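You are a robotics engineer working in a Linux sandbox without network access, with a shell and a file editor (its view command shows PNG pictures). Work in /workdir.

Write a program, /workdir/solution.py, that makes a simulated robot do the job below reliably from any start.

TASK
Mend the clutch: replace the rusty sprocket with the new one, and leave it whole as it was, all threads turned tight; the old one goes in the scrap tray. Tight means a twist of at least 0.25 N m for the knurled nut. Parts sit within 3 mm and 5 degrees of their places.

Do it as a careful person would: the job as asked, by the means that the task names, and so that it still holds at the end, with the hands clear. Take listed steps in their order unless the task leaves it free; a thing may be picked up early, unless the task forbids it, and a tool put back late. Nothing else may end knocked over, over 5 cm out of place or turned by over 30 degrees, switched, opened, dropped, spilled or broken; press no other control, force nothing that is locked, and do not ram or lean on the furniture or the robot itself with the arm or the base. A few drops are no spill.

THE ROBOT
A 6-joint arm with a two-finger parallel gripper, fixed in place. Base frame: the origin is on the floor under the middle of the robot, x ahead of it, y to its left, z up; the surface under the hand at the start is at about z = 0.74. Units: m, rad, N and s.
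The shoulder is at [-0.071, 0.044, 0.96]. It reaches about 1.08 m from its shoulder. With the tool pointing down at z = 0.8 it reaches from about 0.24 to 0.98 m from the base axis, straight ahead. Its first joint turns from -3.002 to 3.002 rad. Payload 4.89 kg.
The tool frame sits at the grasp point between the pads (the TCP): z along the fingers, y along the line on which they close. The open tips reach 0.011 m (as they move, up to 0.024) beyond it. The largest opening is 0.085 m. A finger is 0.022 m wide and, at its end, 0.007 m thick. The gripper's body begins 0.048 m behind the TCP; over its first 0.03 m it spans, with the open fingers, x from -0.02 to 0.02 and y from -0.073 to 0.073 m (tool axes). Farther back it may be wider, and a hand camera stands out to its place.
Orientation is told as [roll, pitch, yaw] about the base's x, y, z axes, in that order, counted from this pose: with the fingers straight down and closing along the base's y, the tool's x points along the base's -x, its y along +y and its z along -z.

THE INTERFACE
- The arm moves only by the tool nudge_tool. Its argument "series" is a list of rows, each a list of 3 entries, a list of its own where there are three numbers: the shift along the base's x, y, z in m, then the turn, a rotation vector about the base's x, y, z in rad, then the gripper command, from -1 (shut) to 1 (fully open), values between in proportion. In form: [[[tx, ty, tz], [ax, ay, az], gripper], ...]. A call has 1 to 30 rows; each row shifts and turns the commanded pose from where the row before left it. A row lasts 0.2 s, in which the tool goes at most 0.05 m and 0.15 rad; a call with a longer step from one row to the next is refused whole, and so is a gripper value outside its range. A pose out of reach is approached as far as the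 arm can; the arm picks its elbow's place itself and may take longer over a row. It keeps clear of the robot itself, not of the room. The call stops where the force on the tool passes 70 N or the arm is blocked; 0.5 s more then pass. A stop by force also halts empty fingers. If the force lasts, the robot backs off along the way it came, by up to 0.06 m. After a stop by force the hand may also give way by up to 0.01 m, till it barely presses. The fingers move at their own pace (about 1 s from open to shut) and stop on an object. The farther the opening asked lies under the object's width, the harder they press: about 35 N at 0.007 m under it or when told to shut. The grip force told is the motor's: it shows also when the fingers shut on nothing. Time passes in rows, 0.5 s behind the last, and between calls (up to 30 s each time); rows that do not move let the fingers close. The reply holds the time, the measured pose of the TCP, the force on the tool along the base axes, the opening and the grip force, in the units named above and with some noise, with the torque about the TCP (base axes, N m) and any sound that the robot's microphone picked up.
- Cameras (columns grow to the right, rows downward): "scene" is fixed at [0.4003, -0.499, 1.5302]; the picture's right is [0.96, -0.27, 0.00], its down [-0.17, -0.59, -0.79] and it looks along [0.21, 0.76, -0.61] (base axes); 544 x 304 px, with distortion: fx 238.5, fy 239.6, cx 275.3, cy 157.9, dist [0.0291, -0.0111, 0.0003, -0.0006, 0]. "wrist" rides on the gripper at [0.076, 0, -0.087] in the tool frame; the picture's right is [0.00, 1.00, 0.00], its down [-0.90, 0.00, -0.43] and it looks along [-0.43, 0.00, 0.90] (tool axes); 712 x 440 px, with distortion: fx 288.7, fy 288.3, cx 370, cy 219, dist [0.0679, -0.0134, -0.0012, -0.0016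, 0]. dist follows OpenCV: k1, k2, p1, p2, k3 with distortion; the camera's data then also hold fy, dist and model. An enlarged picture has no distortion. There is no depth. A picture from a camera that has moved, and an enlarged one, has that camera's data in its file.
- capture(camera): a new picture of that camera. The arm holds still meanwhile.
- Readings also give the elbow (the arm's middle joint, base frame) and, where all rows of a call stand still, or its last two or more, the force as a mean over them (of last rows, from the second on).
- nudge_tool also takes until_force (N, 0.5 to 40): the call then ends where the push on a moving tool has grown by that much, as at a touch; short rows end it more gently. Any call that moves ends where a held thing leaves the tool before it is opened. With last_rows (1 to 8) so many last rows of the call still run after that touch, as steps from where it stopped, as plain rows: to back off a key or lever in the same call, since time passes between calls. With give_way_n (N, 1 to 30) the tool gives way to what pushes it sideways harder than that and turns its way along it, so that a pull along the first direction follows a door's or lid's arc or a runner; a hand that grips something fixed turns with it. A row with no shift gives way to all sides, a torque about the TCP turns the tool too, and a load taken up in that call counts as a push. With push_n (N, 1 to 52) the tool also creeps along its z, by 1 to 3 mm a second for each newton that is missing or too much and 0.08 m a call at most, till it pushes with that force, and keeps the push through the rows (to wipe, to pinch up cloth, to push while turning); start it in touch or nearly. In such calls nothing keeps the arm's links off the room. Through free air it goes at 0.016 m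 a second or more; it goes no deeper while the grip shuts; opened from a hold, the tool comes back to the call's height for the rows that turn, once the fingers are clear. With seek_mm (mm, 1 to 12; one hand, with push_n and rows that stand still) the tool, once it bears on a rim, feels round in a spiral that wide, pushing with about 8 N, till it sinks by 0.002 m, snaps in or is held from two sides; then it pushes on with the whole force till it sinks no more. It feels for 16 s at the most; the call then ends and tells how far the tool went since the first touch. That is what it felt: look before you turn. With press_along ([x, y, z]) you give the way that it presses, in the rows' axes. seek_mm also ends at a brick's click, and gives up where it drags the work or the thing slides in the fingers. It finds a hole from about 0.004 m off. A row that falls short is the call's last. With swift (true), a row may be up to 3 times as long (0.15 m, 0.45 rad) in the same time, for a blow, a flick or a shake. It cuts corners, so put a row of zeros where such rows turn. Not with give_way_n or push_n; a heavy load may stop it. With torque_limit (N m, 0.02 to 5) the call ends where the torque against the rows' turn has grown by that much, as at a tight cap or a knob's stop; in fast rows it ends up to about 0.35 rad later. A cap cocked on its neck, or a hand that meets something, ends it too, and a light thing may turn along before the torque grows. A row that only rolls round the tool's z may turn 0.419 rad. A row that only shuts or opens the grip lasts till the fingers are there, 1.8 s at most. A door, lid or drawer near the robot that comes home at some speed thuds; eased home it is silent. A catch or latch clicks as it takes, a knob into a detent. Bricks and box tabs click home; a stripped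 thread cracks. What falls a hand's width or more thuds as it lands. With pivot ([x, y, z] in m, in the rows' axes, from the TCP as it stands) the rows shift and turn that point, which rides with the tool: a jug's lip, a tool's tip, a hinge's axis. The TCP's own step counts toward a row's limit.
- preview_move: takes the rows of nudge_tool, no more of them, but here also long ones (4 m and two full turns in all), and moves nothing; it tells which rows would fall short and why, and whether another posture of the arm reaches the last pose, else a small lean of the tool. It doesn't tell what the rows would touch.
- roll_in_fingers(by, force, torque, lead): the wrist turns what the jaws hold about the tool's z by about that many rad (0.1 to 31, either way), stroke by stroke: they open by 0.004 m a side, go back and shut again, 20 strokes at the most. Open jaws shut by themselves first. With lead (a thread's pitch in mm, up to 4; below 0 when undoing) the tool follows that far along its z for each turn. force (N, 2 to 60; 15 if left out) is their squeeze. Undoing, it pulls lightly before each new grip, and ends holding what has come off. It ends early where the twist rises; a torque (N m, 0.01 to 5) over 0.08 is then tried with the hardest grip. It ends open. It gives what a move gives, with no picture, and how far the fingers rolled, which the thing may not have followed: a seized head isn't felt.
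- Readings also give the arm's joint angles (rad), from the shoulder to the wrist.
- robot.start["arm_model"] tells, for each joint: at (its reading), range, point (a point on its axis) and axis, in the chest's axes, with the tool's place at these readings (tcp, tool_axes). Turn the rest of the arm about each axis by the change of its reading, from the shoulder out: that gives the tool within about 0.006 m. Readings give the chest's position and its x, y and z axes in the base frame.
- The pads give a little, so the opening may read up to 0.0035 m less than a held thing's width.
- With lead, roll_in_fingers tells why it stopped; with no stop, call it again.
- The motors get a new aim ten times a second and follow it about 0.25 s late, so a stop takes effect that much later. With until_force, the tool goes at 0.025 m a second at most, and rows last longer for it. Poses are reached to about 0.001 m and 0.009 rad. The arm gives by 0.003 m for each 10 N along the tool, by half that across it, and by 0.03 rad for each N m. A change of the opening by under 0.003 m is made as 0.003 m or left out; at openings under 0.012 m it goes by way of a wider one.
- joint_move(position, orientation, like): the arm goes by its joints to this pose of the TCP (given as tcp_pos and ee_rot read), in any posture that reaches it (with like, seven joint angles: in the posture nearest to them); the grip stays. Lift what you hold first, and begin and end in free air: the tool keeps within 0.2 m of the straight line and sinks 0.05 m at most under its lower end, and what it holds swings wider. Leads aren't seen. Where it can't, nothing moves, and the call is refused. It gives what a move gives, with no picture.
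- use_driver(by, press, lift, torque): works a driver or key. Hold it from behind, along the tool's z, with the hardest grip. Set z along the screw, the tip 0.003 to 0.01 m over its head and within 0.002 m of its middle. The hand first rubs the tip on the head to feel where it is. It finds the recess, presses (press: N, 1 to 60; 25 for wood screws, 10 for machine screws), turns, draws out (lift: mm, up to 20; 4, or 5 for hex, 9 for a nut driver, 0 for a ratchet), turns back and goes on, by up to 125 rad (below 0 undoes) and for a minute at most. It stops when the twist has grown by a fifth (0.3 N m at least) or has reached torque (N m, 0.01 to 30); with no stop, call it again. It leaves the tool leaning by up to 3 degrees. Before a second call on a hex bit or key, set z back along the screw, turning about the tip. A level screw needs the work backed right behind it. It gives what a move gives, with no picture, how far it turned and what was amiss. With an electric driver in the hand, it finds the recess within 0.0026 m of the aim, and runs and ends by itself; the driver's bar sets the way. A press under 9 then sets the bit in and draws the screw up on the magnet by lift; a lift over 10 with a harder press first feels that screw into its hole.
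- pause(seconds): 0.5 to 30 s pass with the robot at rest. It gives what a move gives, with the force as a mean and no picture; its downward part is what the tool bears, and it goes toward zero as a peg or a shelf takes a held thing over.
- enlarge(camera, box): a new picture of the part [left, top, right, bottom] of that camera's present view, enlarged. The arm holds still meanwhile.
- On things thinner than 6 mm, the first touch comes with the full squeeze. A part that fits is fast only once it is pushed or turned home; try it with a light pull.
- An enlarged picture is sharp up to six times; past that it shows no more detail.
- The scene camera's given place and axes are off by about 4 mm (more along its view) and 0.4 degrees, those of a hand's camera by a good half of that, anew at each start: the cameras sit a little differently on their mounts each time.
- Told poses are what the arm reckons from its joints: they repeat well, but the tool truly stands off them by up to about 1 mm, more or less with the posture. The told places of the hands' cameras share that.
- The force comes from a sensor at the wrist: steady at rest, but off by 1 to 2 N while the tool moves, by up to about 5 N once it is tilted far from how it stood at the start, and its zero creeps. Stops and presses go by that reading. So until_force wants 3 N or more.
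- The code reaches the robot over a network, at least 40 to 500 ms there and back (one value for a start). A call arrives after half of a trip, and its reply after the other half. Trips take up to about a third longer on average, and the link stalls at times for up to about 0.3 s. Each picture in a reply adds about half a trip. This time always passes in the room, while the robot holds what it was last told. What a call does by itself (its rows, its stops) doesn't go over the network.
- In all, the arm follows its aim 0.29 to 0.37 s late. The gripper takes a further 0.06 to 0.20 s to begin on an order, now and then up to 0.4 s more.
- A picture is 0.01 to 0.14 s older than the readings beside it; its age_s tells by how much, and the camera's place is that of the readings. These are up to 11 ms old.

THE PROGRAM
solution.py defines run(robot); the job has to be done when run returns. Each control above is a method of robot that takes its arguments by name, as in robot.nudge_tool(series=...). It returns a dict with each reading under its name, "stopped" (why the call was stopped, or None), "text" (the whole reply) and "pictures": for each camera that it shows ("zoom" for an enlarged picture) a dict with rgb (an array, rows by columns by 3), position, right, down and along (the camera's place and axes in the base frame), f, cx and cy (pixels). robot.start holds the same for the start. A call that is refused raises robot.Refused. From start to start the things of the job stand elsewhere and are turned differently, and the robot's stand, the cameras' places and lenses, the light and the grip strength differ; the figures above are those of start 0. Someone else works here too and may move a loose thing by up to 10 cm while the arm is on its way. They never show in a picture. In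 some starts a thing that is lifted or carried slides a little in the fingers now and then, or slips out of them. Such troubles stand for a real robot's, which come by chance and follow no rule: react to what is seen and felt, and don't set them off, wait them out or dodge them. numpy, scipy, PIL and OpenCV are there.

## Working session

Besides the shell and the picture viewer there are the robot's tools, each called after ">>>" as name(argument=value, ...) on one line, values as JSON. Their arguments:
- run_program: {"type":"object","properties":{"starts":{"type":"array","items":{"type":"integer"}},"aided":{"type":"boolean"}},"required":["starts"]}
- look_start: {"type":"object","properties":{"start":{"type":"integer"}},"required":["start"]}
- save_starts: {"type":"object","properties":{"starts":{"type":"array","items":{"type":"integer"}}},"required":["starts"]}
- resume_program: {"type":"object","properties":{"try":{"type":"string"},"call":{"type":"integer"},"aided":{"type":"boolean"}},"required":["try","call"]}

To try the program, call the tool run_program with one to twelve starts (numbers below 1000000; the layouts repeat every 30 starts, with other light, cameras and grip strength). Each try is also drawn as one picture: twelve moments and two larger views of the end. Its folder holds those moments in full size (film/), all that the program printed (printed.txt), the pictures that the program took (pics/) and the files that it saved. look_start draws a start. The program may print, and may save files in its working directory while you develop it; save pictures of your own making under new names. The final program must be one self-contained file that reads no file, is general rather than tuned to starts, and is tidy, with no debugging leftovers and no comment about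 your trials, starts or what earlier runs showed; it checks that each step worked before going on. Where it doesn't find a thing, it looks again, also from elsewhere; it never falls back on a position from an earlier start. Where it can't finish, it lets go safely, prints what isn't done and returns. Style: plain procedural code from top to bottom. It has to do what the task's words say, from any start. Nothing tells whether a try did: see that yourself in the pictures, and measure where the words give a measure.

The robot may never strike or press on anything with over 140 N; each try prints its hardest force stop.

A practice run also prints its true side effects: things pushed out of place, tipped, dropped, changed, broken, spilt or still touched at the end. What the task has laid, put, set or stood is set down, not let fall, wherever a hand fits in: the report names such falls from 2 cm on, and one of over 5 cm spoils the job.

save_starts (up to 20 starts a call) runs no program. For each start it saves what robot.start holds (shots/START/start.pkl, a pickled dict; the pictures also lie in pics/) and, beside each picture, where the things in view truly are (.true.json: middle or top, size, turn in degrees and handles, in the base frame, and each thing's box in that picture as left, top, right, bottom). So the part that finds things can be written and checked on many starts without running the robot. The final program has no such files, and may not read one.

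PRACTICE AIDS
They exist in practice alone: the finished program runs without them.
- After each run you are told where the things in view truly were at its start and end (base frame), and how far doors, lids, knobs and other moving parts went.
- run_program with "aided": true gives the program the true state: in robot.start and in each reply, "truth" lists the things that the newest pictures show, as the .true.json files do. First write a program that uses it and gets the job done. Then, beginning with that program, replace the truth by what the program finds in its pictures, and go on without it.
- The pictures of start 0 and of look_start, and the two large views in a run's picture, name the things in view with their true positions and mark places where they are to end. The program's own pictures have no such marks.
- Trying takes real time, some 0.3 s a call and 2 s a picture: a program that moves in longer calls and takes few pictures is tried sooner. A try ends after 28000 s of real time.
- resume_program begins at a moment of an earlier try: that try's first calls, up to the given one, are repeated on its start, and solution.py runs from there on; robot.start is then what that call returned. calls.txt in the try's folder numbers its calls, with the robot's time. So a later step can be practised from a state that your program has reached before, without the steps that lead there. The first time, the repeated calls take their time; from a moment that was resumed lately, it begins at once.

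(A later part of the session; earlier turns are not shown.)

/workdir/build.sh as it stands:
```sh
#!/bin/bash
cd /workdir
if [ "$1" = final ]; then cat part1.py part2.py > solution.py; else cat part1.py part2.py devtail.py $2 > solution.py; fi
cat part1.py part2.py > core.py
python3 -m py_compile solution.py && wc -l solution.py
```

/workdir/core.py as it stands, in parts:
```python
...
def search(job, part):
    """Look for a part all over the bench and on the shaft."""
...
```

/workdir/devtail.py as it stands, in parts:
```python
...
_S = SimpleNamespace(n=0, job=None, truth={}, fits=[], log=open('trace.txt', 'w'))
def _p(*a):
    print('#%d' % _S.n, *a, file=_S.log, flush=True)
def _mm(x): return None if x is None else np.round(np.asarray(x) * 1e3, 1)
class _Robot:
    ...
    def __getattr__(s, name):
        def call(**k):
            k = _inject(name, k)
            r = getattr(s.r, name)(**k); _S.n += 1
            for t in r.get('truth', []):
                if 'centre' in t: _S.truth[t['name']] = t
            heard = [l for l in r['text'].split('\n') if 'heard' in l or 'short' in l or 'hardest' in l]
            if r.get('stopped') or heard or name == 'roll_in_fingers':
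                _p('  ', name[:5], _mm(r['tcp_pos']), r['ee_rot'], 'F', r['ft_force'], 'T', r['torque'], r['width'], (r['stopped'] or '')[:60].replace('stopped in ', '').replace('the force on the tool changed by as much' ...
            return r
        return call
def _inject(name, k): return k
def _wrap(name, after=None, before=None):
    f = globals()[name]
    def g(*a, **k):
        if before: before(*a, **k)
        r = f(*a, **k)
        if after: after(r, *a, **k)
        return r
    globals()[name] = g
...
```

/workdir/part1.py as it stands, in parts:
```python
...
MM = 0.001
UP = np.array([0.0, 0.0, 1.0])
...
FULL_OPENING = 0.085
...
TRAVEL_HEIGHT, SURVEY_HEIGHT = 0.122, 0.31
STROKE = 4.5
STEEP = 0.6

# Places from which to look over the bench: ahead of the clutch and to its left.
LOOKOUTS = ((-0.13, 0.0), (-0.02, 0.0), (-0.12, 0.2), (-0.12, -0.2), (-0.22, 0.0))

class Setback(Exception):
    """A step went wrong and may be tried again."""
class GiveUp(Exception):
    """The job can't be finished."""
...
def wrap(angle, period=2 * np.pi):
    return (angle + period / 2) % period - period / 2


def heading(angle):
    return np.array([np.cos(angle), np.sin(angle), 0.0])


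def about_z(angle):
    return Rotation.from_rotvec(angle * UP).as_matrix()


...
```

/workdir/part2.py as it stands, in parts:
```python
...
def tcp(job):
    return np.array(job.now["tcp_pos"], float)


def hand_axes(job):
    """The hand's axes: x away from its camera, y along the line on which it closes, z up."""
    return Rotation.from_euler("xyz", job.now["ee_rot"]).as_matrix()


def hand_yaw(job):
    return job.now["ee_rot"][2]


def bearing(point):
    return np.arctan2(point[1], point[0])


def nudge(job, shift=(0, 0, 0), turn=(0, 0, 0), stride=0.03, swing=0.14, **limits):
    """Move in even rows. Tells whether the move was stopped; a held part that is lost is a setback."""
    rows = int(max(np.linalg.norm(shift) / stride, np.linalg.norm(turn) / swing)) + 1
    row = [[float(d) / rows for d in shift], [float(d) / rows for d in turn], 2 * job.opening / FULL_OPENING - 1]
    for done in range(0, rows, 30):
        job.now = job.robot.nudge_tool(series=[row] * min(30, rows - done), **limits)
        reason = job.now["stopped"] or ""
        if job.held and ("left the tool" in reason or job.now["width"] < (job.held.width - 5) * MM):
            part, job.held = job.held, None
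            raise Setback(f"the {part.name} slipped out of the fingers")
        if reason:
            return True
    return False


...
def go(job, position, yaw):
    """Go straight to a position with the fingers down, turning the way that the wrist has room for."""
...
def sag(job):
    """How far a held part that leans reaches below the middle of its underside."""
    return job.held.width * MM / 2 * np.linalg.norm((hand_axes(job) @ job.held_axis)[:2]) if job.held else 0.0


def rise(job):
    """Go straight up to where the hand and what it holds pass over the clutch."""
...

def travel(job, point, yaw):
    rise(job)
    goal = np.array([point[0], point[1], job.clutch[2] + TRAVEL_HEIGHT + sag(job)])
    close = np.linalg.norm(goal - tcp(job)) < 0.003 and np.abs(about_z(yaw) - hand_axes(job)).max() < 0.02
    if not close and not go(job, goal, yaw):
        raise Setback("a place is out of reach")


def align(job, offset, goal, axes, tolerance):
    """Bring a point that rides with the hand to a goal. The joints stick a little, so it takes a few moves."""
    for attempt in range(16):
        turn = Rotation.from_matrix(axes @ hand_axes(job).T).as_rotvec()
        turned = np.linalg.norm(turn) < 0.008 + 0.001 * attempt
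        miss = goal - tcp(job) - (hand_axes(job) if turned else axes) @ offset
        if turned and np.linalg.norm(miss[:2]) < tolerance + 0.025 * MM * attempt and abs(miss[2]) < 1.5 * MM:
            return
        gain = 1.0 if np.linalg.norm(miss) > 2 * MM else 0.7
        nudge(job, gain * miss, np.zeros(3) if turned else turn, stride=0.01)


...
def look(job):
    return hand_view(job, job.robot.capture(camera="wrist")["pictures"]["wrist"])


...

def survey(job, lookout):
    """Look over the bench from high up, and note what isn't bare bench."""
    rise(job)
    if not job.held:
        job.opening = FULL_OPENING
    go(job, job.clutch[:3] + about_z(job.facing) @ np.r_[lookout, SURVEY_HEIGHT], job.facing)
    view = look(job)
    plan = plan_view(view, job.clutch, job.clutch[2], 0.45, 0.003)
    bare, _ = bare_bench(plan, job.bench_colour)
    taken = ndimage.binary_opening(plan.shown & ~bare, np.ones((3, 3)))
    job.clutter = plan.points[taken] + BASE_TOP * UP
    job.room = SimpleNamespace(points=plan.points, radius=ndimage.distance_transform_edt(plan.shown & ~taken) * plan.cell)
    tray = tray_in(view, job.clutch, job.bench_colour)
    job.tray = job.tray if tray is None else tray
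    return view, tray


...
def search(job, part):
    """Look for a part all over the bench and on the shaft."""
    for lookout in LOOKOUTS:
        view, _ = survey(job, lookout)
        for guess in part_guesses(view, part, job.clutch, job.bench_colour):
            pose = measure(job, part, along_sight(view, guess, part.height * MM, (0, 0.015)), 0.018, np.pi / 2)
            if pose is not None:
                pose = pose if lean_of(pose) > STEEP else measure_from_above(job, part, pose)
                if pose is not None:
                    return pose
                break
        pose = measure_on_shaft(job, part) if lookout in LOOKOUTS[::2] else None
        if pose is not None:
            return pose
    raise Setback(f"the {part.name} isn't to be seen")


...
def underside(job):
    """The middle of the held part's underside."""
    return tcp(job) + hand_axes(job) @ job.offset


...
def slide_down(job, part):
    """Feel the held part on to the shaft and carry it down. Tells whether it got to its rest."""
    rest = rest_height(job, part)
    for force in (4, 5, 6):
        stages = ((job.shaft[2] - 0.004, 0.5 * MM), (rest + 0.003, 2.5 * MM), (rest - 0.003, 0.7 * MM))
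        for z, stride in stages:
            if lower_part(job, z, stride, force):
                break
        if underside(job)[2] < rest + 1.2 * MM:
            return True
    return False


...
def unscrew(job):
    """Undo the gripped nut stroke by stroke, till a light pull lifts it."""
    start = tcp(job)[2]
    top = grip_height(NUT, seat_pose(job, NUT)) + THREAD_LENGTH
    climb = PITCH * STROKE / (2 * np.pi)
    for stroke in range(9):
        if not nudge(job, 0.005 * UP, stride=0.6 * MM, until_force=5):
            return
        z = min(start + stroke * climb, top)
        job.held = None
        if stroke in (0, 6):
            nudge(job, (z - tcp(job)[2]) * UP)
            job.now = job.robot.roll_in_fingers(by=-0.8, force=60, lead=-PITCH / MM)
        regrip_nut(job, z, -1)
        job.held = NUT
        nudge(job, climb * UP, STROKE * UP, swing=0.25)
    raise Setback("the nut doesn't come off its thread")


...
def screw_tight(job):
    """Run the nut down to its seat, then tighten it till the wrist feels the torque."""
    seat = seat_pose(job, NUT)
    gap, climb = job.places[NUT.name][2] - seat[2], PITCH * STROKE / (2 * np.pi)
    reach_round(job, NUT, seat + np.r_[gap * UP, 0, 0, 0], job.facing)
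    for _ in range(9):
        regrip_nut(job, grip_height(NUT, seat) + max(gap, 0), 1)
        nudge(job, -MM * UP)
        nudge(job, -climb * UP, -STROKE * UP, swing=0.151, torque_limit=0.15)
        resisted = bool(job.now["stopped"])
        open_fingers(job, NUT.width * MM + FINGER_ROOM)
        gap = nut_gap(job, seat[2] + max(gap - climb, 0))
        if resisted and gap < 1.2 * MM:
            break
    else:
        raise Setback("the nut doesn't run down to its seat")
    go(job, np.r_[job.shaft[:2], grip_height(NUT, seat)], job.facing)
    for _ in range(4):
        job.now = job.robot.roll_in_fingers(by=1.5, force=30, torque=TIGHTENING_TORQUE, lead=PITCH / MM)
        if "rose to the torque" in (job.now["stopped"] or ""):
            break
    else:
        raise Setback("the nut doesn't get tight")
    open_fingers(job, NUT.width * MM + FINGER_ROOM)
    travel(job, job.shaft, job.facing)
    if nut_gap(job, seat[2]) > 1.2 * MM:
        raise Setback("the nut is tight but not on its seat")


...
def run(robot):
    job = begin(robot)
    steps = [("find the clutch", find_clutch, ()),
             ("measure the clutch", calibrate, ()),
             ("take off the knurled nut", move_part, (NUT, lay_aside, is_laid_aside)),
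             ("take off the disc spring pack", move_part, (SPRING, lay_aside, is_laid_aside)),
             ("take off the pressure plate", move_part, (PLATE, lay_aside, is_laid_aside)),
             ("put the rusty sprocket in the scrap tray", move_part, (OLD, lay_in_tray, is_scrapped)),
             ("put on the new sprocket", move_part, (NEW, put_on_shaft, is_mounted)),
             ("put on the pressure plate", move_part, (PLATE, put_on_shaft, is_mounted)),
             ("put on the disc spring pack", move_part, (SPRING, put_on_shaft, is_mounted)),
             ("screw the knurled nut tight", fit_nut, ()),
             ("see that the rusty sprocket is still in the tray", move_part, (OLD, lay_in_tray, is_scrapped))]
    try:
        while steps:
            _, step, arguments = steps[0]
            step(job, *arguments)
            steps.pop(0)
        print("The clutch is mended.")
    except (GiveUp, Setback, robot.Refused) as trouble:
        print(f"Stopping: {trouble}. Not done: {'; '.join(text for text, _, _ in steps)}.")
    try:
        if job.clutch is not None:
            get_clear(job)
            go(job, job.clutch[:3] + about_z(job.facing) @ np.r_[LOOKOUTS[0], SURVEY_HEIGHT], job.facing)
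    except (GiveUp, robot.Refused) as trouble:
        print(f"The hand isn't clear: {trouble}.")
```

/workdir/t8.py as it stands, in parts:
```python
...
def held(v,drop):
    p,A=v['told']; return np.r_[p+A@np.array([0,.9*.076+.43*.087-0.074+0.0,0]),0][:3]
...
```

View /workdir/m.png

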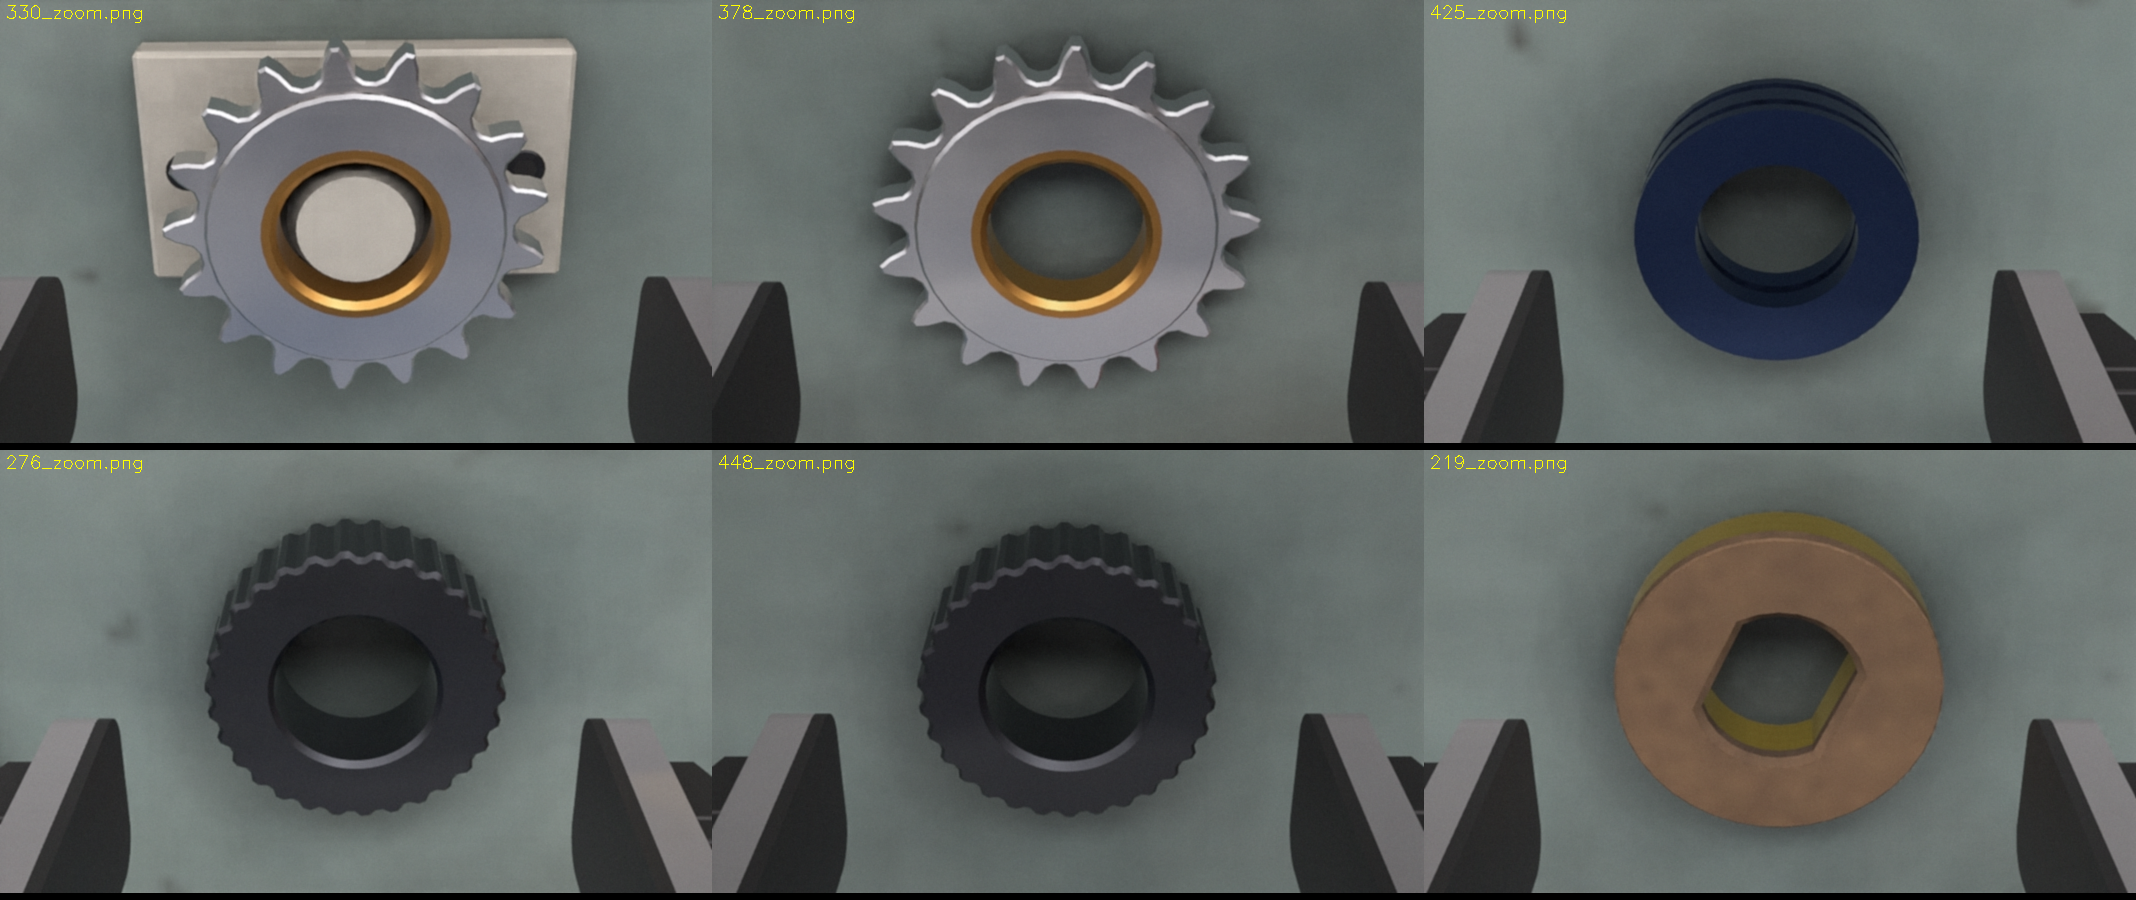

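```bash
cd /workdir && python3 - <<'EOF'
p=open('part1.py').read()
def rep(a,b):
    global p
    assert p.count(a)==1,(p.count(a),a)
    p=p.replace(a,b)
rep("LOOKOUTS = ((-0.13, 0.0), (-0.02, 0.0), (-0.12, 0.2), (-0.12, -0.2), (-0.22, 0.0))",
"""LOOKOUTS = ((-0.13, 0.0), (-0.12, 0.2), (-0.12, -0.2), (-0.02, 0.0), (-0.24, 0.0),
            (-0.25, 0.3), (-0.02, 0.35), (-0.06, 0.1), (-0.02, -0.35), (-0.25, -0.3))""")
open('part1.py','w').write(p)
p=open('part2.py').read()
rep('''    for lookout in LOOKOUTS:
        view, _ = survey(job, lookout)
''','''    for lookout in 2 * LOOKOUTS:
        view, _ = survey(job, lookout)
''')
rep("if lookout in LOOKOUTS[::2] else None","if lookout in LOOKOUTS[::4] else None")
rep('''    raise Setback(f"the {part.name} isn't to be seen")''','''    raise GiveUp(f"the {part.name} isn't to be seen")''')
rep('''    go(job, job.clutch[:3] + about_z(job.facing) @ np.r_[lookout, SURVEY_HEIGHT], job.facing)
    view = look(job)
''','''    go_to_lookout(job, lookout)
    view = look(job)
''')
rep('''def survey(job, lookout):''','''def go_to_lookout(job, lookout):
    """Go up to a lookout, or as near to it as the arm reaches with ease."""
    place = job.clutch[:3] + about_z(job.facing) @ np.r_[lookout, SURVEY_HEIGHT]
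    place[:2] = np.clip(np.linalg.norm(place[:2]), 0.4, 0.84) * heading(bearing(place))[:2]
    go(job, place, job.facing)


def survey(job, lookout):''')
rep("            go(job, job.clutch[:3] + about_z(job.facing) @ np.r_[LOOKOUTS[0], SURVEY_HEIGHT], job.facing)\n","            go_to_lookout(job, LOOKOUTS[0])\n")
open('part2.py','w').write(p)
p=open('devtail.py').read()
rep('''            k = _inject(name, k)
            r = getattr(s.r, name)(**k); _S.n += 1
''','''            r = _inject(s.r, name, k) or getattr(s.r, name)(**k); _S.n += 1
''')
rep("def _inject(name, k): return k","def _inject(robot, name, k): return None")
open('devtail.py','w').write(p)
EOF
cat > slips.py <<'EOF'

_rng = np.random.default_rng()
_I = SimpleNamespace(left=None, count={}, part=None)
def _arm(job, part, pose):
    _I.part = part
    n = _I.count.get(part.name, 0)
    _I.left = _rng.uniform(0.03, 0.22) if _rng.random() < 0.65 and n < 2 and sum(_I.count.values()) < 6 else None
_wrap('pick_up', None, _arm)
def _inject(robot, name, k):
    job = _S.job
    if name != 'nudge_tool' or job is None or not job.held or _I.left is None: return None
    rows = k['series']; step = np.linalg.norm(rows[0][0])
    if step < 0.0015: return None
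    if step * len(rows) < _I.left:
        _I.left -= step * len(rows); return None
    i = int(_I.left / step); _I.left = None
    _I.count[job.held.name] = _I.count.get(job.held.name, 0) + 1
    g = 2 * (job.held.width * MM + 0.005) / FULL_OPENING - 1
    rows = [[r[0], r[1], r[2] if j < i else g] for j, r in enumerate(rows[:i + 3])]
    robot.nudge_tool(**dict(k, series=rows)); _S.n += 1
    r = robot.nudge_tool(series=[[[0, 0, 0], [0, 0, 0], g]] * 2)
    _p('INJECTED', job.held.name, 'at', _mm((np.array(r['tcp_pos']) - job.clutch[:3]) @ about_z(job.facing)))
    r['stopped'] = 'the held thing left the tool'
    return r
EOF
./build.sh dev slips.py
```

```text
1286 solution.py
```

>>> run_program(starts=[36,2,33,7], aided=true)

```text
start 36: the program ran to its end; ended at 748 s after 366 calls; force stops 0; side effects: none; picture: runs/026_start36/film.png
truly, at the start (base frame, m): new sprocket middle [0.57, -0.67, 0.764], turned -90.0 degrees; pressure plate middle [0.6, -0.48, 0.794], turned -90.0 degrees; disc spring pack middle [0.6, -0.48, 0.806], turned -90.0 degrees; knurled nut middle [0.6, -0.48, 0.819], turned -90.0 degrees; rusty sprocket middle [0.6, -0.48, 0.785], turned -90.0 degrees; scrap tray top [0.547, -0.251, 0.744], turned -111.0 degrees; scrap tray middle [0.547, -0.251, 0.754], turned -111.0 degrees; leaflet middle [0.757, -0.54, 0.873], turned -86.0 degrees
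truly, at the end (base frame, m): new sprocket middle [0.6, -0.48, 0.785], turned -153.0 degrees; pressure plate middle [0.6, -0.48, 0.795], turned -90.0 degrees; disc spring pack middle [0.6, -0.48, 0.806], turned -51.0 degrees; knurled nut middle [0.6, -0.48, 0.819], turned 75.0 degrees; rusty sprocket middle [0.543, -0.256, 0.748], turned -7.0 degrees; scrap tray top [0.547, -0.25, 0.744], turned -110.0 degrees; leaflet middle [0.757, -0.54, 0.873], turned -86.0 degrees; scrap tray middle [0.547, -0.25, 0.754], turned -110.0 degrees
Trying again: the disc spring pack slipped out of the fingers.
Trying again: the rusty sprocket slipped out of the fingers.
Trying again: the rusty sprocket slipped out of the fingers.
Trying again: the rusty sprocket slipped out of the fingers.
Trying again: the new sprocket slipped out of the fingers.
Trying again: the new sprocket slipped out of the fingers.
Trying again: the pressure plate slipped out of the fingers.
The clutch is mended.

start 2: the program ran to its end; ended at 423 s after 180 calls; force stops 0; side effects: sc nut on the floor; picture: runs/026_start2/film.png
truly, at the start (base frame, m): new sprocket middle [0.67, 0.57, 0.764], turned 0.0 degrees; pressure plate middle [0.48, 0.6, 0.794], turned 0.0 degrees; knurled nut middle [0.48, 0.6, 0.819], turned 0.0 degrees; scrap tray top [0.302, 0.543, 0.744], turned -10.0 degrees
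truly, at the end (base frame, m): new sprocket middle [0.67, 0.57, 0.764], turned 0.0 degrees; pressure plate middle [0.48, 0.6, 0.795], turned 0.0 degrees; disc spring pack middle [0.48, 0.6, 0.806], turned 0.0 degrees; rusty sprocket middle [0.48, 0.6, 0.785], turned 0.0 degrees; scrap tray top [0.302, 0.543, 0.744], turned -10.0 degrees; scrap tray middle [0.302, 0.543, 0.754], turned -10.0 degrees
Trying again: the knurled nut slipped out of the fingers.
Stopping: the knurled nut isn't to be seen. Not done: take off the knurled nut; take off the disc spring pack; take off the pressure plate; put the rusty sprocket in the scrap tray; put on the new sprocket; put on the pressure plate; put on the disc spring pack; screw the knurled nut tight; see that the rusty sprocket is still in the tray.

start 33: the program ran to its end; ended at 723 s after 339 calls; force stops 0; side effects: none; picture: runs/026_start33/film.png
truly, at the start (base frame, m): new sprocket middle [0.42, 0.72, 0.764], turned 0.0 degrees; pressure plate middle [0.23, 0.75, 0.794], turned 0.0 degrees; disc spring pack middle [0.23, 0.75, 0.806], turned 0.0 degrees; knurled nut middle [0.23, 0.75, 0.819], turned 0.0 degrees; rusty sprocket middle [0.23, 0.75, 0.785], turned 0.0 degrees; scrap tray top [0.008, 0.631, 0.744], turned -31.0 degrees; scrap tray middle [0.008, 0.631, 0.754], turned -31.0 degrees
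truly, at the end (base frame, m): new sprocket middle [0.23, 0.75, 0.785], turned 0.0 degrees; pressure plate middle [0.23, 0.75, 0.795], turned 0.0 degrees; disc spring pack middle [0.23, 0.75, 0.806], turned 41.0 degrees; knurled nut middle [0.23, 0.75, 0.819], turned 177.0 degrees; rusty sprocket middle [0.011, 0.63, 0.748], turned 117.0 degrees; scrap tray top [0.008, 0.631, 0.744], turned -31.0 degrees; scrap tray middle [0.008, 0.631, 0.754], turned -31.0 degrees
Trying again: the knurled nut slipped out of the fingers.
Trying again: the disc spring pack slipped out of the fingers.
Trying again: the disc spring pack slipped out of the fingers.
Trying again: the pressure plate slipped out of the fingers.
Trying again: the pressure plate slipped out of the fingers.
Trying again: the rusty sprocket slipped out of the fingers.
The clutch is mended.

start 7: the program ran to its end; ended at 806 s after 372 calls; force stops 0; side effects: none; picture: runs/026_start7/film.png
truly, at the start (base frame, m): new sprocket middle [0.62, 0.62, 0.764], turned 0.0 degrees; pressure plate middle [0.43, 0.65, 0.794], turned 0.0 degrees; disc spring pack middle [0.43, 0.65, 0.806], turned 0.0 degrees; knurled nut middle [0.43, 0.65, 0.819], turned 0.0 degrees; rusty sprocket middle [0.43, 0.65, 0.785], turned 0.0 degrees; scrap tray top [0.271, 0.635, 0.744], turned -2.0 degrees
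truly, at the end (base frame, m): new sprocket middle [0.43, 0.65, 0.785], turned 0.0 degrees; pressure plate middle [0.43, 0.65, 0.795], turned 0.0 degrees; disc spring pack middle [0.43, 0.65, 0.806], turned -7.0 degrees; knurled nut middle [0.43, 0.65, 0.819], turned 40.0 degrees; rusty sprocket middle [0.272, 0.636, 0.748], turned -5.0 degrees; scrap tray top [0.271, 0.635, 0.744], turned -2.0 degrees; scrap tray middle [0.271, 0.635, 0.754], turned -2.0 degrees; leaflet middle [0.383, 0.896, 0.873], turned -18.0 degrees
Trying again: the knurled nut slipped out of the fingers.
Trying again: the pressure plate slipped out of the fingers.
Trying again: the pressure plate is no longer where it was.
Trying again: the disc spring pack slipped out of the fingers.
Trying again: the disc spring pack slipped out of the fingers.
The clutch is mended.
```

```bash
cd /workdir; for s in 36 2 33 7; do echo == $s; grep -A5 -E "INJECTED|left the tool; " runs/026_start$s/trace.txt | grep -E "INJECTED|tool; |measure" | awk '{print}' | cut -c1-135 | head -24; done
```

```text
== 36
#77 INJECTED disc spring pack at [-102.4   54.   121.6]
#83 measure disc s   None [(0.35, [-0.49, 0.17, -0.76]), (0.65, [-0.46, 0.27, -0.77])] 
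#113    nudge [ 600.2 -480.1  824.7] [0.002, -0.005, 0.002] F [-0.8, 0.6, 0.2] T [-0.21, -0.07, -0.03] 0.0221 row 6: the held thing lef
#116 measure rusty    [ 600.  -479.6  780.4    0.4   -6.9 1573.7] [(1.4, [-0.6, 0.47, -0.15])] ('true-', array([-0. ,  0.4, -0.6]), 0)
#122 INJECTED rusty sprocket at [-53.9 221.1 122. ]
#126 measure rusty    None [(0.73, [-0.42, 0.29, -0.18]), (0.71, [-0.42, 0.29, -0.19])] 
#142 INJECTED rusty sprocket at [-90.1  47.4 130.6]
#148 measure rusty    None [(0.32, [-0.45, 0.12, -0.01]), (0.39, [-0.58, 0.22, -0.16])] 
#187 INJECTED new sprocket at [  0.1   0.1 121.9]
#191 measure new sp   None [(0.42, [0.19, 0.11, -0.03]), (0.43, [0.31, 0.11, -0.02])] 
#207 INJECTED new sprocket at [  0.2  -0.4 107.3]
#212 measure new sp   None [(0.04, [-0.17, -0.01, 0.0]), (0.05, [-0.14, -0.01, -0.0])] 
#232 INJECTED pressure plate at [-112.5   43.4  122.7]
#235 measure pressu   [ 486.2 -447.4  737.9   12.5  -54.1 1354.2] [(0.36, [-0.24, 0.28, -0.77]), (0.42, [-0.24, 0.28, -0.77]), (0.82, [
#239 measure pressu   [ 484.9 -447.7  740.1    1.7   -1.4 1347. ] [(1.26, [-0.42, 0.27, -0.74]), (0.71, [-0.42, 0.28, -0.74])] ('true-'
== 2
#60 INJECTED knurled nut at [-38.7   5.7 121.6]
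== 33
#59 INJECTED knurled nut at [-73.   38.1 122. ]
#65 measure knurle   None [(0.31, [-1.19, -0.23, 0.52]), (0.37, [-1.22, -0.23, 0.54])] 
#78 INJECTED disc spring pack at [-76.3 -41.2 122.3]
#84 measure disc s   None [(0.36, [-0.38, 0.22, -0.72]), (0.6, [-0.34, 0.24, -0.73])] 
#99 INJECTED disc spring pack at [ -84.1 -108.7   93.5]
#106 measure disc s   None [(0.09, [-0.2, -0.05, 0.02]), (0.1, [-0.18, -0.01, 0.02])] 
#122 INJECTED pressure plate at [  0.    0.5 121.6]
#125 measure pressu   None [(0.33, [-0.51, 0.21, -0.6]), (0.36, [-0.51, 0.18, -0.59]), (0.28, [-0.36, 0.15, -0.42]), (0.39, [-0.53, 0.1
#142 INJECTED pressure plate at [-144.   -33.5  127.3]
#148 measure pressu   None [(0.22, [-0.41, 0.1, 0.06]), (0.33, [-0.41, 0.07, 0.07]), (0.35, [-0.26, 0.01, 0.02]), (0.33, [-0.24, 0.05, 
#164 INJECTED rusty sprocket at [-52.5 100.8 121.8]
#168 measure rusty    None [(0.69, [-0.51, 0.3, -0.18]), (0.67, [-0.51, 0.3, -0.19])] 
== 7
#59 INJECTED knurled nut at [-114.1   17.   123.2]
#65 measure knurle   None [(0.36, [-1.21, -0.22, 0.53]), (0.33, [-1.22, -0.23, 0.53])] 
#100 INJECTED pressure plate at [-139.5   -2.9  122.4]
#106 measure pressu   None [(0.37, [-0.63, 0.44, -0.15]), (0.44, [-0.63, 0.44, -0.14]), (0.42, [-0.62, 0.46, -0.14]), (0.55, [-0.62, 0.
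#239 INJECTED disc spring pack at [-102.7  -54.9   70.2]
#243 measure disc s   [485.3 548.2 739.4   3.5  -2.4  -0.7] [(1.23, [-0.88, -0.18, 0.47])] ('true-', array([ 0.3,  0.2, -0.6]), 0)
#246 measure disc s   [485.4 547.7 739.4   2.8  -1.9   2.7] [(1.23, [-1.25, -0.24, 0.52])] ('true-', array([ 0.4, -0.3, -0.6]), 0)
#251 INJECTED disc spring pack at [ -0.2   0.5 122.6]
#255 measure disc s   None [(0.05, [-0.04, -0.03, 0.02]), (0.07, [-0.02, -0.02, 0.01])] 
```

View /workdir/runs/026_start2/film.png

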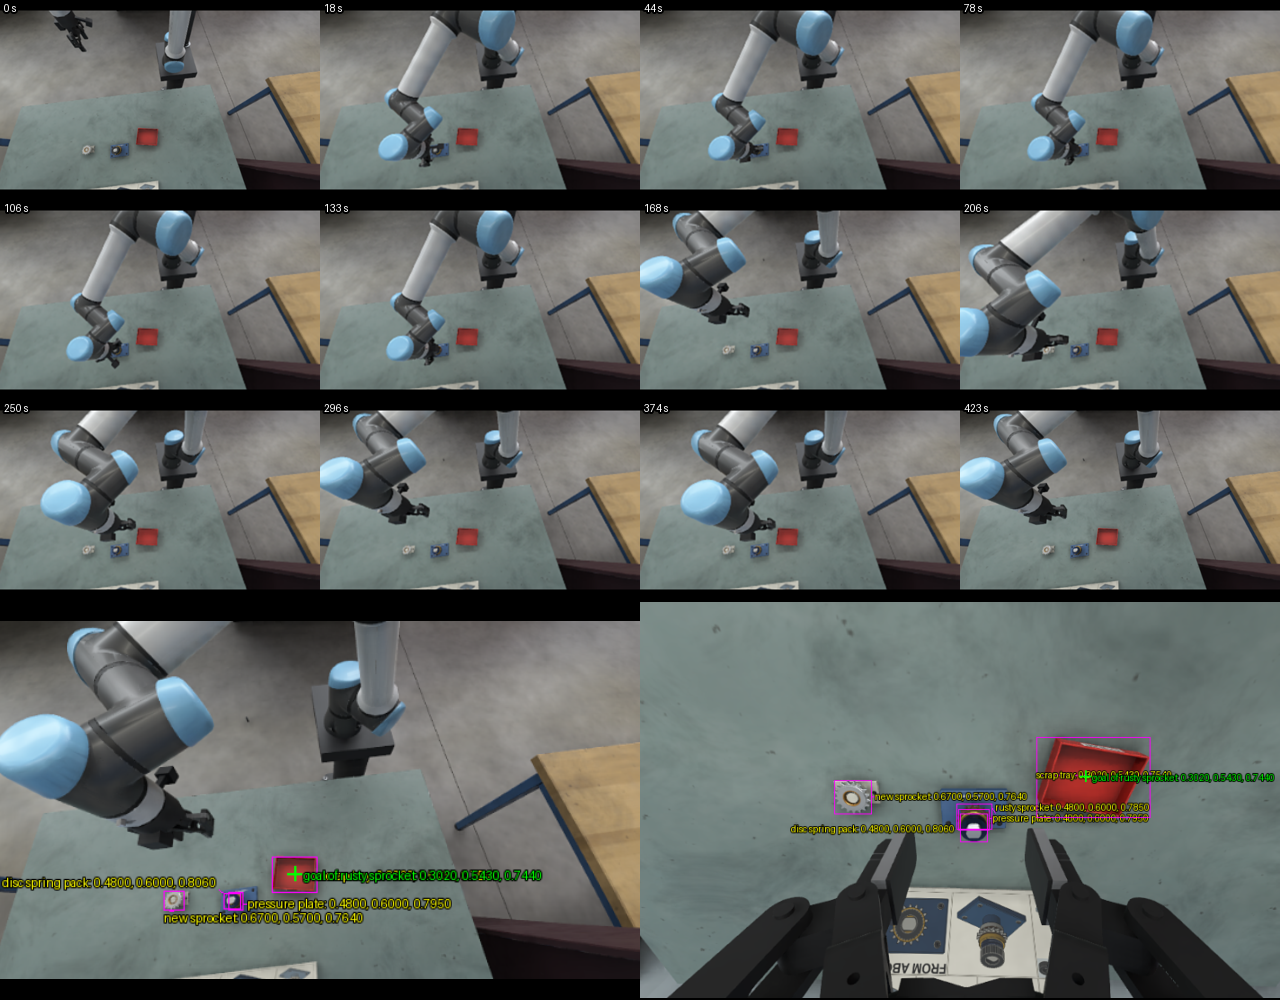

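```bash
cd /workdir && cat > tsum.py <<'EOF'
import sys,re,numpy as np
for d in sys.argv[1:]:
    L=open(d+'/trace.txt').read().split('\n'); print('==',d)
    q=[]
    for l in L:
        show=False
        if ' measure ' in l and 'None' not in l.split('[')[0]:
            v=np.array(re.search(r'\[([^\]]*)\]',l).group(1).split(),float)
            qs=[float(x) for x in re.findall(r'\((\d\.\d+), \[',l)]; q.append(max(qs))
            e=re.search(r"array\(\[([^\]]*)\]",l); e=np.array(e.group(1).split(','),float) if e else np.zeros(3)
            if np.hypot(v[3],v[4])>45 or max(qs)<0.85 or 'UPSIDE' in l or 1.6<np.abs(e).max()<9:
                print(l.split('[')[0],v,qs,e,l[-5:])
        elif re.search(r'slide False| yaw |calibrated|short|tool; |hardest',l): print(l[:150])
        elif ' aligned ' in l:
            v=np.array(re.search(r'\[([^\]]*)\]',l).group(1).split(),float); o=np.array(re.findall(r'\[([^\]]*)\]',l)[1].split(),float)
            if np.hypot(*v[:2])>0.5 or np.abs(o[:2]).max()>1 or o[2]<-26: print(l[:150])
        elif 'F [' in l:
            f=np.array(re.search(r'F \[([^\]]*)\]',l).group(1).split(','),float)
            if np.linalg.norm(f)>8: print(l[:170])
    print('quality min %.2f med %.2f'%(min(q),np.median(q)) if q else '', 'clutch', [l.split()[-1] for l in L if ' clutch ' in l])
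EOF
python3 tsum.py runs/026_start36 runs/026_start33 runs/026_start7
```

```text
== runs/026_start36
#17 calibrated [ 599.9 -480.   740.1   -0.     0.  1574.2] [ 599.9 -480.   821.6] [-76.2  -0.4  87.1] [125.214516 134.24133  129.35626 ]
#113    nudge [ 600.2 -480.1  824.7] [0.002, -0.005, 0.002] F [-0.8, 0.6, 0.2] T [-0.21, -0.07, -0.03] 0.0221 row 6: the held thing left the tool; the
#121 yaw -10
#129 measure rusty     [ 555.3 -397.3  747.3  286.8   41.4   27.2] [0.63, 1.33] [-0.5  0.5  0.1]  164)
#131 measure rusty     [ 555.6 -398.1  747.2  285.4   39.6   27.2] [1.45] [-0.2 -0.3  0.1]  164)
#131 yaw -85
#135 measure rusty     [ 555.9 -396.9  749.6  295.4   40.8    9.3] [1.05] [0.1 1.  2.4]  164)
#154 yaw 80
#162 yaw -10
#196 yaw 60
#222 measure pressu    [ 4.8710e+02 -4.3700e+02  7.3980e+02 -9.0000e-01 -3.0000e+00  1.4723e+03] [1.22, 0.66] [-7.9 -5.  -0.7] ), 0)
#226 measure pressu    [ 4.8730e+02 -4.3700e+02  7.3990e+02  1.0000e-01 -1.0000e+00  1.4727e+03] [1.25, 0.96] [-7.7 -5.  -0.6] ), 0)
#235 measure pressu    [ 486.2 -447.4  737.9   12.5  -54.1 1354.2] [0.36, 0.42, 0.82, 0.6] [ -9.1 -15.4  -2.6] ), 0)
#271 yaw 80
quality min 0.82 med 1.24 clutch ['0.78', '0.81', '0.78', '0.78', '0.78']
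== runs/026_start33
#16 calibrated [229.8 749.8 739.6  -0.    0.    0.3] [229.8 749.8 821.1] [-76.   -0.3  81.8] [105.23163 112.35198 107.74533]
#89 yaw 10
#133 measure pressu    [ 229.8  750.2  816.1  -24.9 -242.9   19.7] [0.37, 0.49, 1.17, 0.92] [-1.5  0.3 26.4] ), 0)
#163 yaw -5
#183 yaw -5
#185 yaw -5
quality min 0.93 med 1.21 clutch ['0.78', '0.83', '0.85', '0.86', '0.87']
== runs/026_start7
#16 calibrated [ 430.3  650.2  739.7    0.    -0.  3140.4] [430.2 650.1 821.2] [-74.1   0.6  84.2] [109.676636 116.60636  111.69398 ]
#111 yaw 5
#139 yaw -5
#203 slide False [-0.2  0.1 22. ]
#211 slide False [-0.3  0.  11. ]
quality min 1.00 med 1.18 clutch ['0.74', '0.84', '0.86', '0.87', '0.86']
```

```bash
cd /workdir && sed -n '/== new sprocket/,/== disc spring pack put/p' runs/026_start7/trace.txt | cut -c1-190 | grep -v " tray "
```

```text
#147 == new sprocket put_on_shaft 343.4
#149 guesses new sp [array([632.3, 630.2]), array([424.3, 674.2]), array([538.3, 756.2]), array([594.3, 616.2])]
#150 measure new sp   [620.5 620.4 760.6   0.1  -0.4  -0.1] [(1.0, [0.36, 0.08, 0.06])] ('true-', array([0.5, 0.4, 0.6]), 0)
#152 measure new sp   [619.9 619.9 759.7   3.3  -0.5  -0. ] [(1.27, [0.15, 0.06, 0.09])] ('true-', array([-0.1, -0.1, -0.3]), 0)
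#155 measure new sp   [620.1 619.9 759.2   8.9  -1.4  -0. ] [(1.2, [-0.07, 0.03, 0.15])] ('true-', array([ 0.1, -0.1, -0.8]), 0)
#161 picked new sp [  0.    0.1 -21.5] 0.054
#163 measure new sp held  [430.3 650.4 840.3   5.3  -5.2  -0. ] [(1.09, [-0.12, 0.01, 0.14])] ('true-', array([ 0.3, -0.7,  0.3]), 0)
#164 aligned [-0.   0.1  3.9] offset [ -0.   -0.  -21.2] [-0.004, 0.0, 1.573]
#167    nudge [430.1 650.2 802. ] [-0.004, 0.0, 1.573] F [-0.8, 0.2, 0.6] T [-0.01, -0.09, 0.0] 0.054 row 9: touch a  
#167 slide True [-0.   0.   0.1]
#170 measure new sp   [430.3 650.4 780.8   0.2  -3.5   0.1] [(1.16, [-0.09, 0.05, 0.1])] ('true-', array([ 0.3,  0.4, -0.2]), 0)
#170 == pressure plate put_on_shaft 392.5
#172 measure pressu   [ 433.   482.8  739.5    8.3   -1.8 3096.4] [(1.21, [0.2, 0.27, -0.75]), (0.97, [0.2, 0.27, -0.75])] ('true-', array([ 0. , -0.3, -1. ]), 0)
#175 measure pressu   None [(0.01, [-0.01, -0.03, 0.02]), (0.01, [-0.01, -0.03, 0.02]), (0.02, [0.02, -0.04, 0.02]), (0.03, [0.07, -0.03, 0.01])] 
#175 get_clear <run_path>.Setback: the pressure plate is no longer where it was
#178 measure pressu   None [(0.02, [0.1, -0.02, 0.01]), (0.02, [0.09, -0.02, 0.01]), (0.03, [0.1, -0.02, 0.01]), (0.02, [0.09, -0.02, 0.01])] 
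#180 guesses pressu [array([488.3, 436.2]), array([432.3, 680.2]), array([372.3, 538.2]), array([622.3, 620.2])]
#181 measure pressu   [491.5 435.  740.5   3.5  -1.3 -34.2] [(1.11, [0.21, 0.26, -0.74]), (0.77, [0.21, 0.26, -0.74])] ('true-', array([ 0.5,  1. , -0. ]), 0)
#183 measure pressu   [491.3 434.3 739.8   9.   -2.6 -35. ] [(1.19, [0.21, 0.27, -0.75]), (0.99, [0.21, 0.27, -0.75])] ('true-', array([ 0.2,  0.2, -0.7]), 0)
#186 measure pressu   [490.9 434.5 739.5   5.4  -2.1 -35.2] [(1.25, [-0.28, 0.27, -0.72]), (0.91, [-0.29, 0.27, -0.73])] ('true-', array([-0.1,  0.4, -1. ]), 0)
#194 picked pressu [ -0.8  -0.1 -22.8] 0.046
#196 measure pressu held  [430.5 649.4 838.8   5.5  -4.5 -36.8] [(1.19, [-0.46, 0.25, -0.72]), (0.99, [-0.46, 0.24, -0.71])] ('true-', array([-0.5,  0.4, -0.7]), 0)
#198 aligned [0.1 0.2 4.5] offset [ -1.   -0.1 -22.8] [0.009, 0.007, 1.601]
#200    nudge [430.2 650.9 840.1] [0.009, 0.009, 1.601] F [-0.6, 0.1, -1.0] T [-0.01, -0.07, 0.0] 0.046 row 3: touch a  
#202    nudge [430.2 651.3 834.2] [0.007, 0.007, 1.601] F [-0.9, 0.0, -1.1] T [-0.07, -0.08, -0.01] 0.046 row 6: touch a  
#203    nudge [430.1 651.4 833.5] [0.007, 0.007, 1.601] F [-0.9, -0.4, -2.0] T [0.03, -0.12, -0.01] 0.046 row 3: touch a  
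#203 slide False [-0.2  0.1 22. ]
#205 measure pressu held  [430.  650.2 839.   -1.3   1.4   1.2] [(1.19, [-0.46, 0.24, -0.73]), (0.97, [-0.46, 0.24, -0.72])] ('true-', array([-0. ,  0.2, -0.5]), 0)
#206 aligned [-0.2  0.   3.7] offset [ -1.   -0.  -22.8] [0.009, 0.007, 1.601]
#208    nudge [430.  651.2 840.6] [0.009, 0.007, 1.601] F [-0.2, 0.1, -1.2] T [0.0, -0.07, -0.02] 0.046 row 3: touch a  
#210    nudge [430.1 651.1 832.3] [0.007, 0.007, 1.601] F [-1.3, 0.5, -2.7] T [-0.05, -0.2, -0.02] 0.046 row 6: touch a  
#211    nudge [430.  651.3 822.5] [0.007, 0.007, 1.601] F [-1.4, -0.5, -0.8] T [0.06, -0.2, -0.01] 0.046 row 7: touch a  
#211 slide False [-0.3  0.  11. ]
#213 measure pressu held  [430.1 650.  839.2  -1.7   0.4   0.2] [(1.19, [-0.48, 0.24, -0.73]), (0.96, [-0.48, 0.24, -0.73])] ('true-', array([ 0.1, -0. , -0.3]), 0)
#219 aligned [0.1 0.2 3.5] offset [ -1.   -0.1 -22.8] [0.009, 0.007, 1.601]
#221    nudge [430.3 651.3 840.2] [0.009, 0.007, 1.601] F [-0.4, 0.0, -1.0] T [0.0, -0.07, -0.01] 0.046 row 3: touch a  
#224    nudge [430.  651.3 811.6] [0.007, 0.007, 1.601] F [-0.6, 0.5, 0.3] T [-0.02, -0.08, -0.01] 0.046 row 9: touch a  
#224 slide True [-0.3  0.   0.1]
#227 measure pressu   [430.1 650.4 788.7  14.   -0.3  -0.8] [(1.11, [-0.33, 0.17, -0.7]), (1.12, [-0.33, 0.17, -0.68])] ('true-', array([ 0.1,  0.3, -0.8]), 0)
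#227 == disc spring pack put_on_shaft 504.7
```

```bash
cd /workdir && python3 - <<'EOF'
p=open('part1.py').read()
def rep(a,b):
    global p
    assert p.count(a)==1,(p.count(a),a)
    p=p.replace(a,b)
rep("STROKE = 4.5\n","STROKE = 4.4\n")
open('part1.py','w').write(p)
p=open('part2.py').read()
rep("stride=0.03, swing=0.14, **limits","stride=0.03, **limits")
rep("np.linalg.norm(turn) / swing)","np.linalg.norm(turn) / 0.148)")
rep("STROKE * UP, swing=0.25)","STROKE * UP)")
rep("swing=0.151, ","")
a=p.index('def travel('); b=p.index('def align(')
p=p[:a]+'''def travel(job, point, yaw):
    """Go up and over to a point. A part is carried there first, and turned after that."""
    rise(job)
    goal = np.array([point[0], point[1], job.clutch[2] + TRAVEL_HEIGHT + sag(job)])
    turn_last = job.held and abs(wrap(hand_yaw(job) - bearing(goal))) < 2.6
    for yaw in (hand_yaw(job), yaw) if turn_last else (yaw,):
        close = np.linalg.norm(goal - tcp(job)) < 0.003 and np.abs(about_z(yaw) - hand_axes(job)).max() < 0.02
        if not close and not go(job, goal, yaw):
            raise Setback("a place is out of reach")


'''+p[b:]
rep('''    for force in (4, 5, 6):
        stages = ((job.shaft[2] - 0.004, 0.5 * MM), (rest + 0.003, 2.5 * MM), (rest - 0.003, 0.7 * MM))
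        for z, stride in stages:
''','''    stages = ((job.shaft[2] - 0.004, 0.5 * MM), (rest + 0.003, 2.5 * MM), (rest - 0.003, 0.7 * MM))
    for force in (4, 5, 6, 8, 8, 10, 10):
        if force > 6 and underside(job)[2] > job.shaft[2] - 0.003:
            break
        for z, stride in stages:
''')
open('part2.py','w').write(p)
EOF
./build.sh dev
```

```text
1267 solution.py
```

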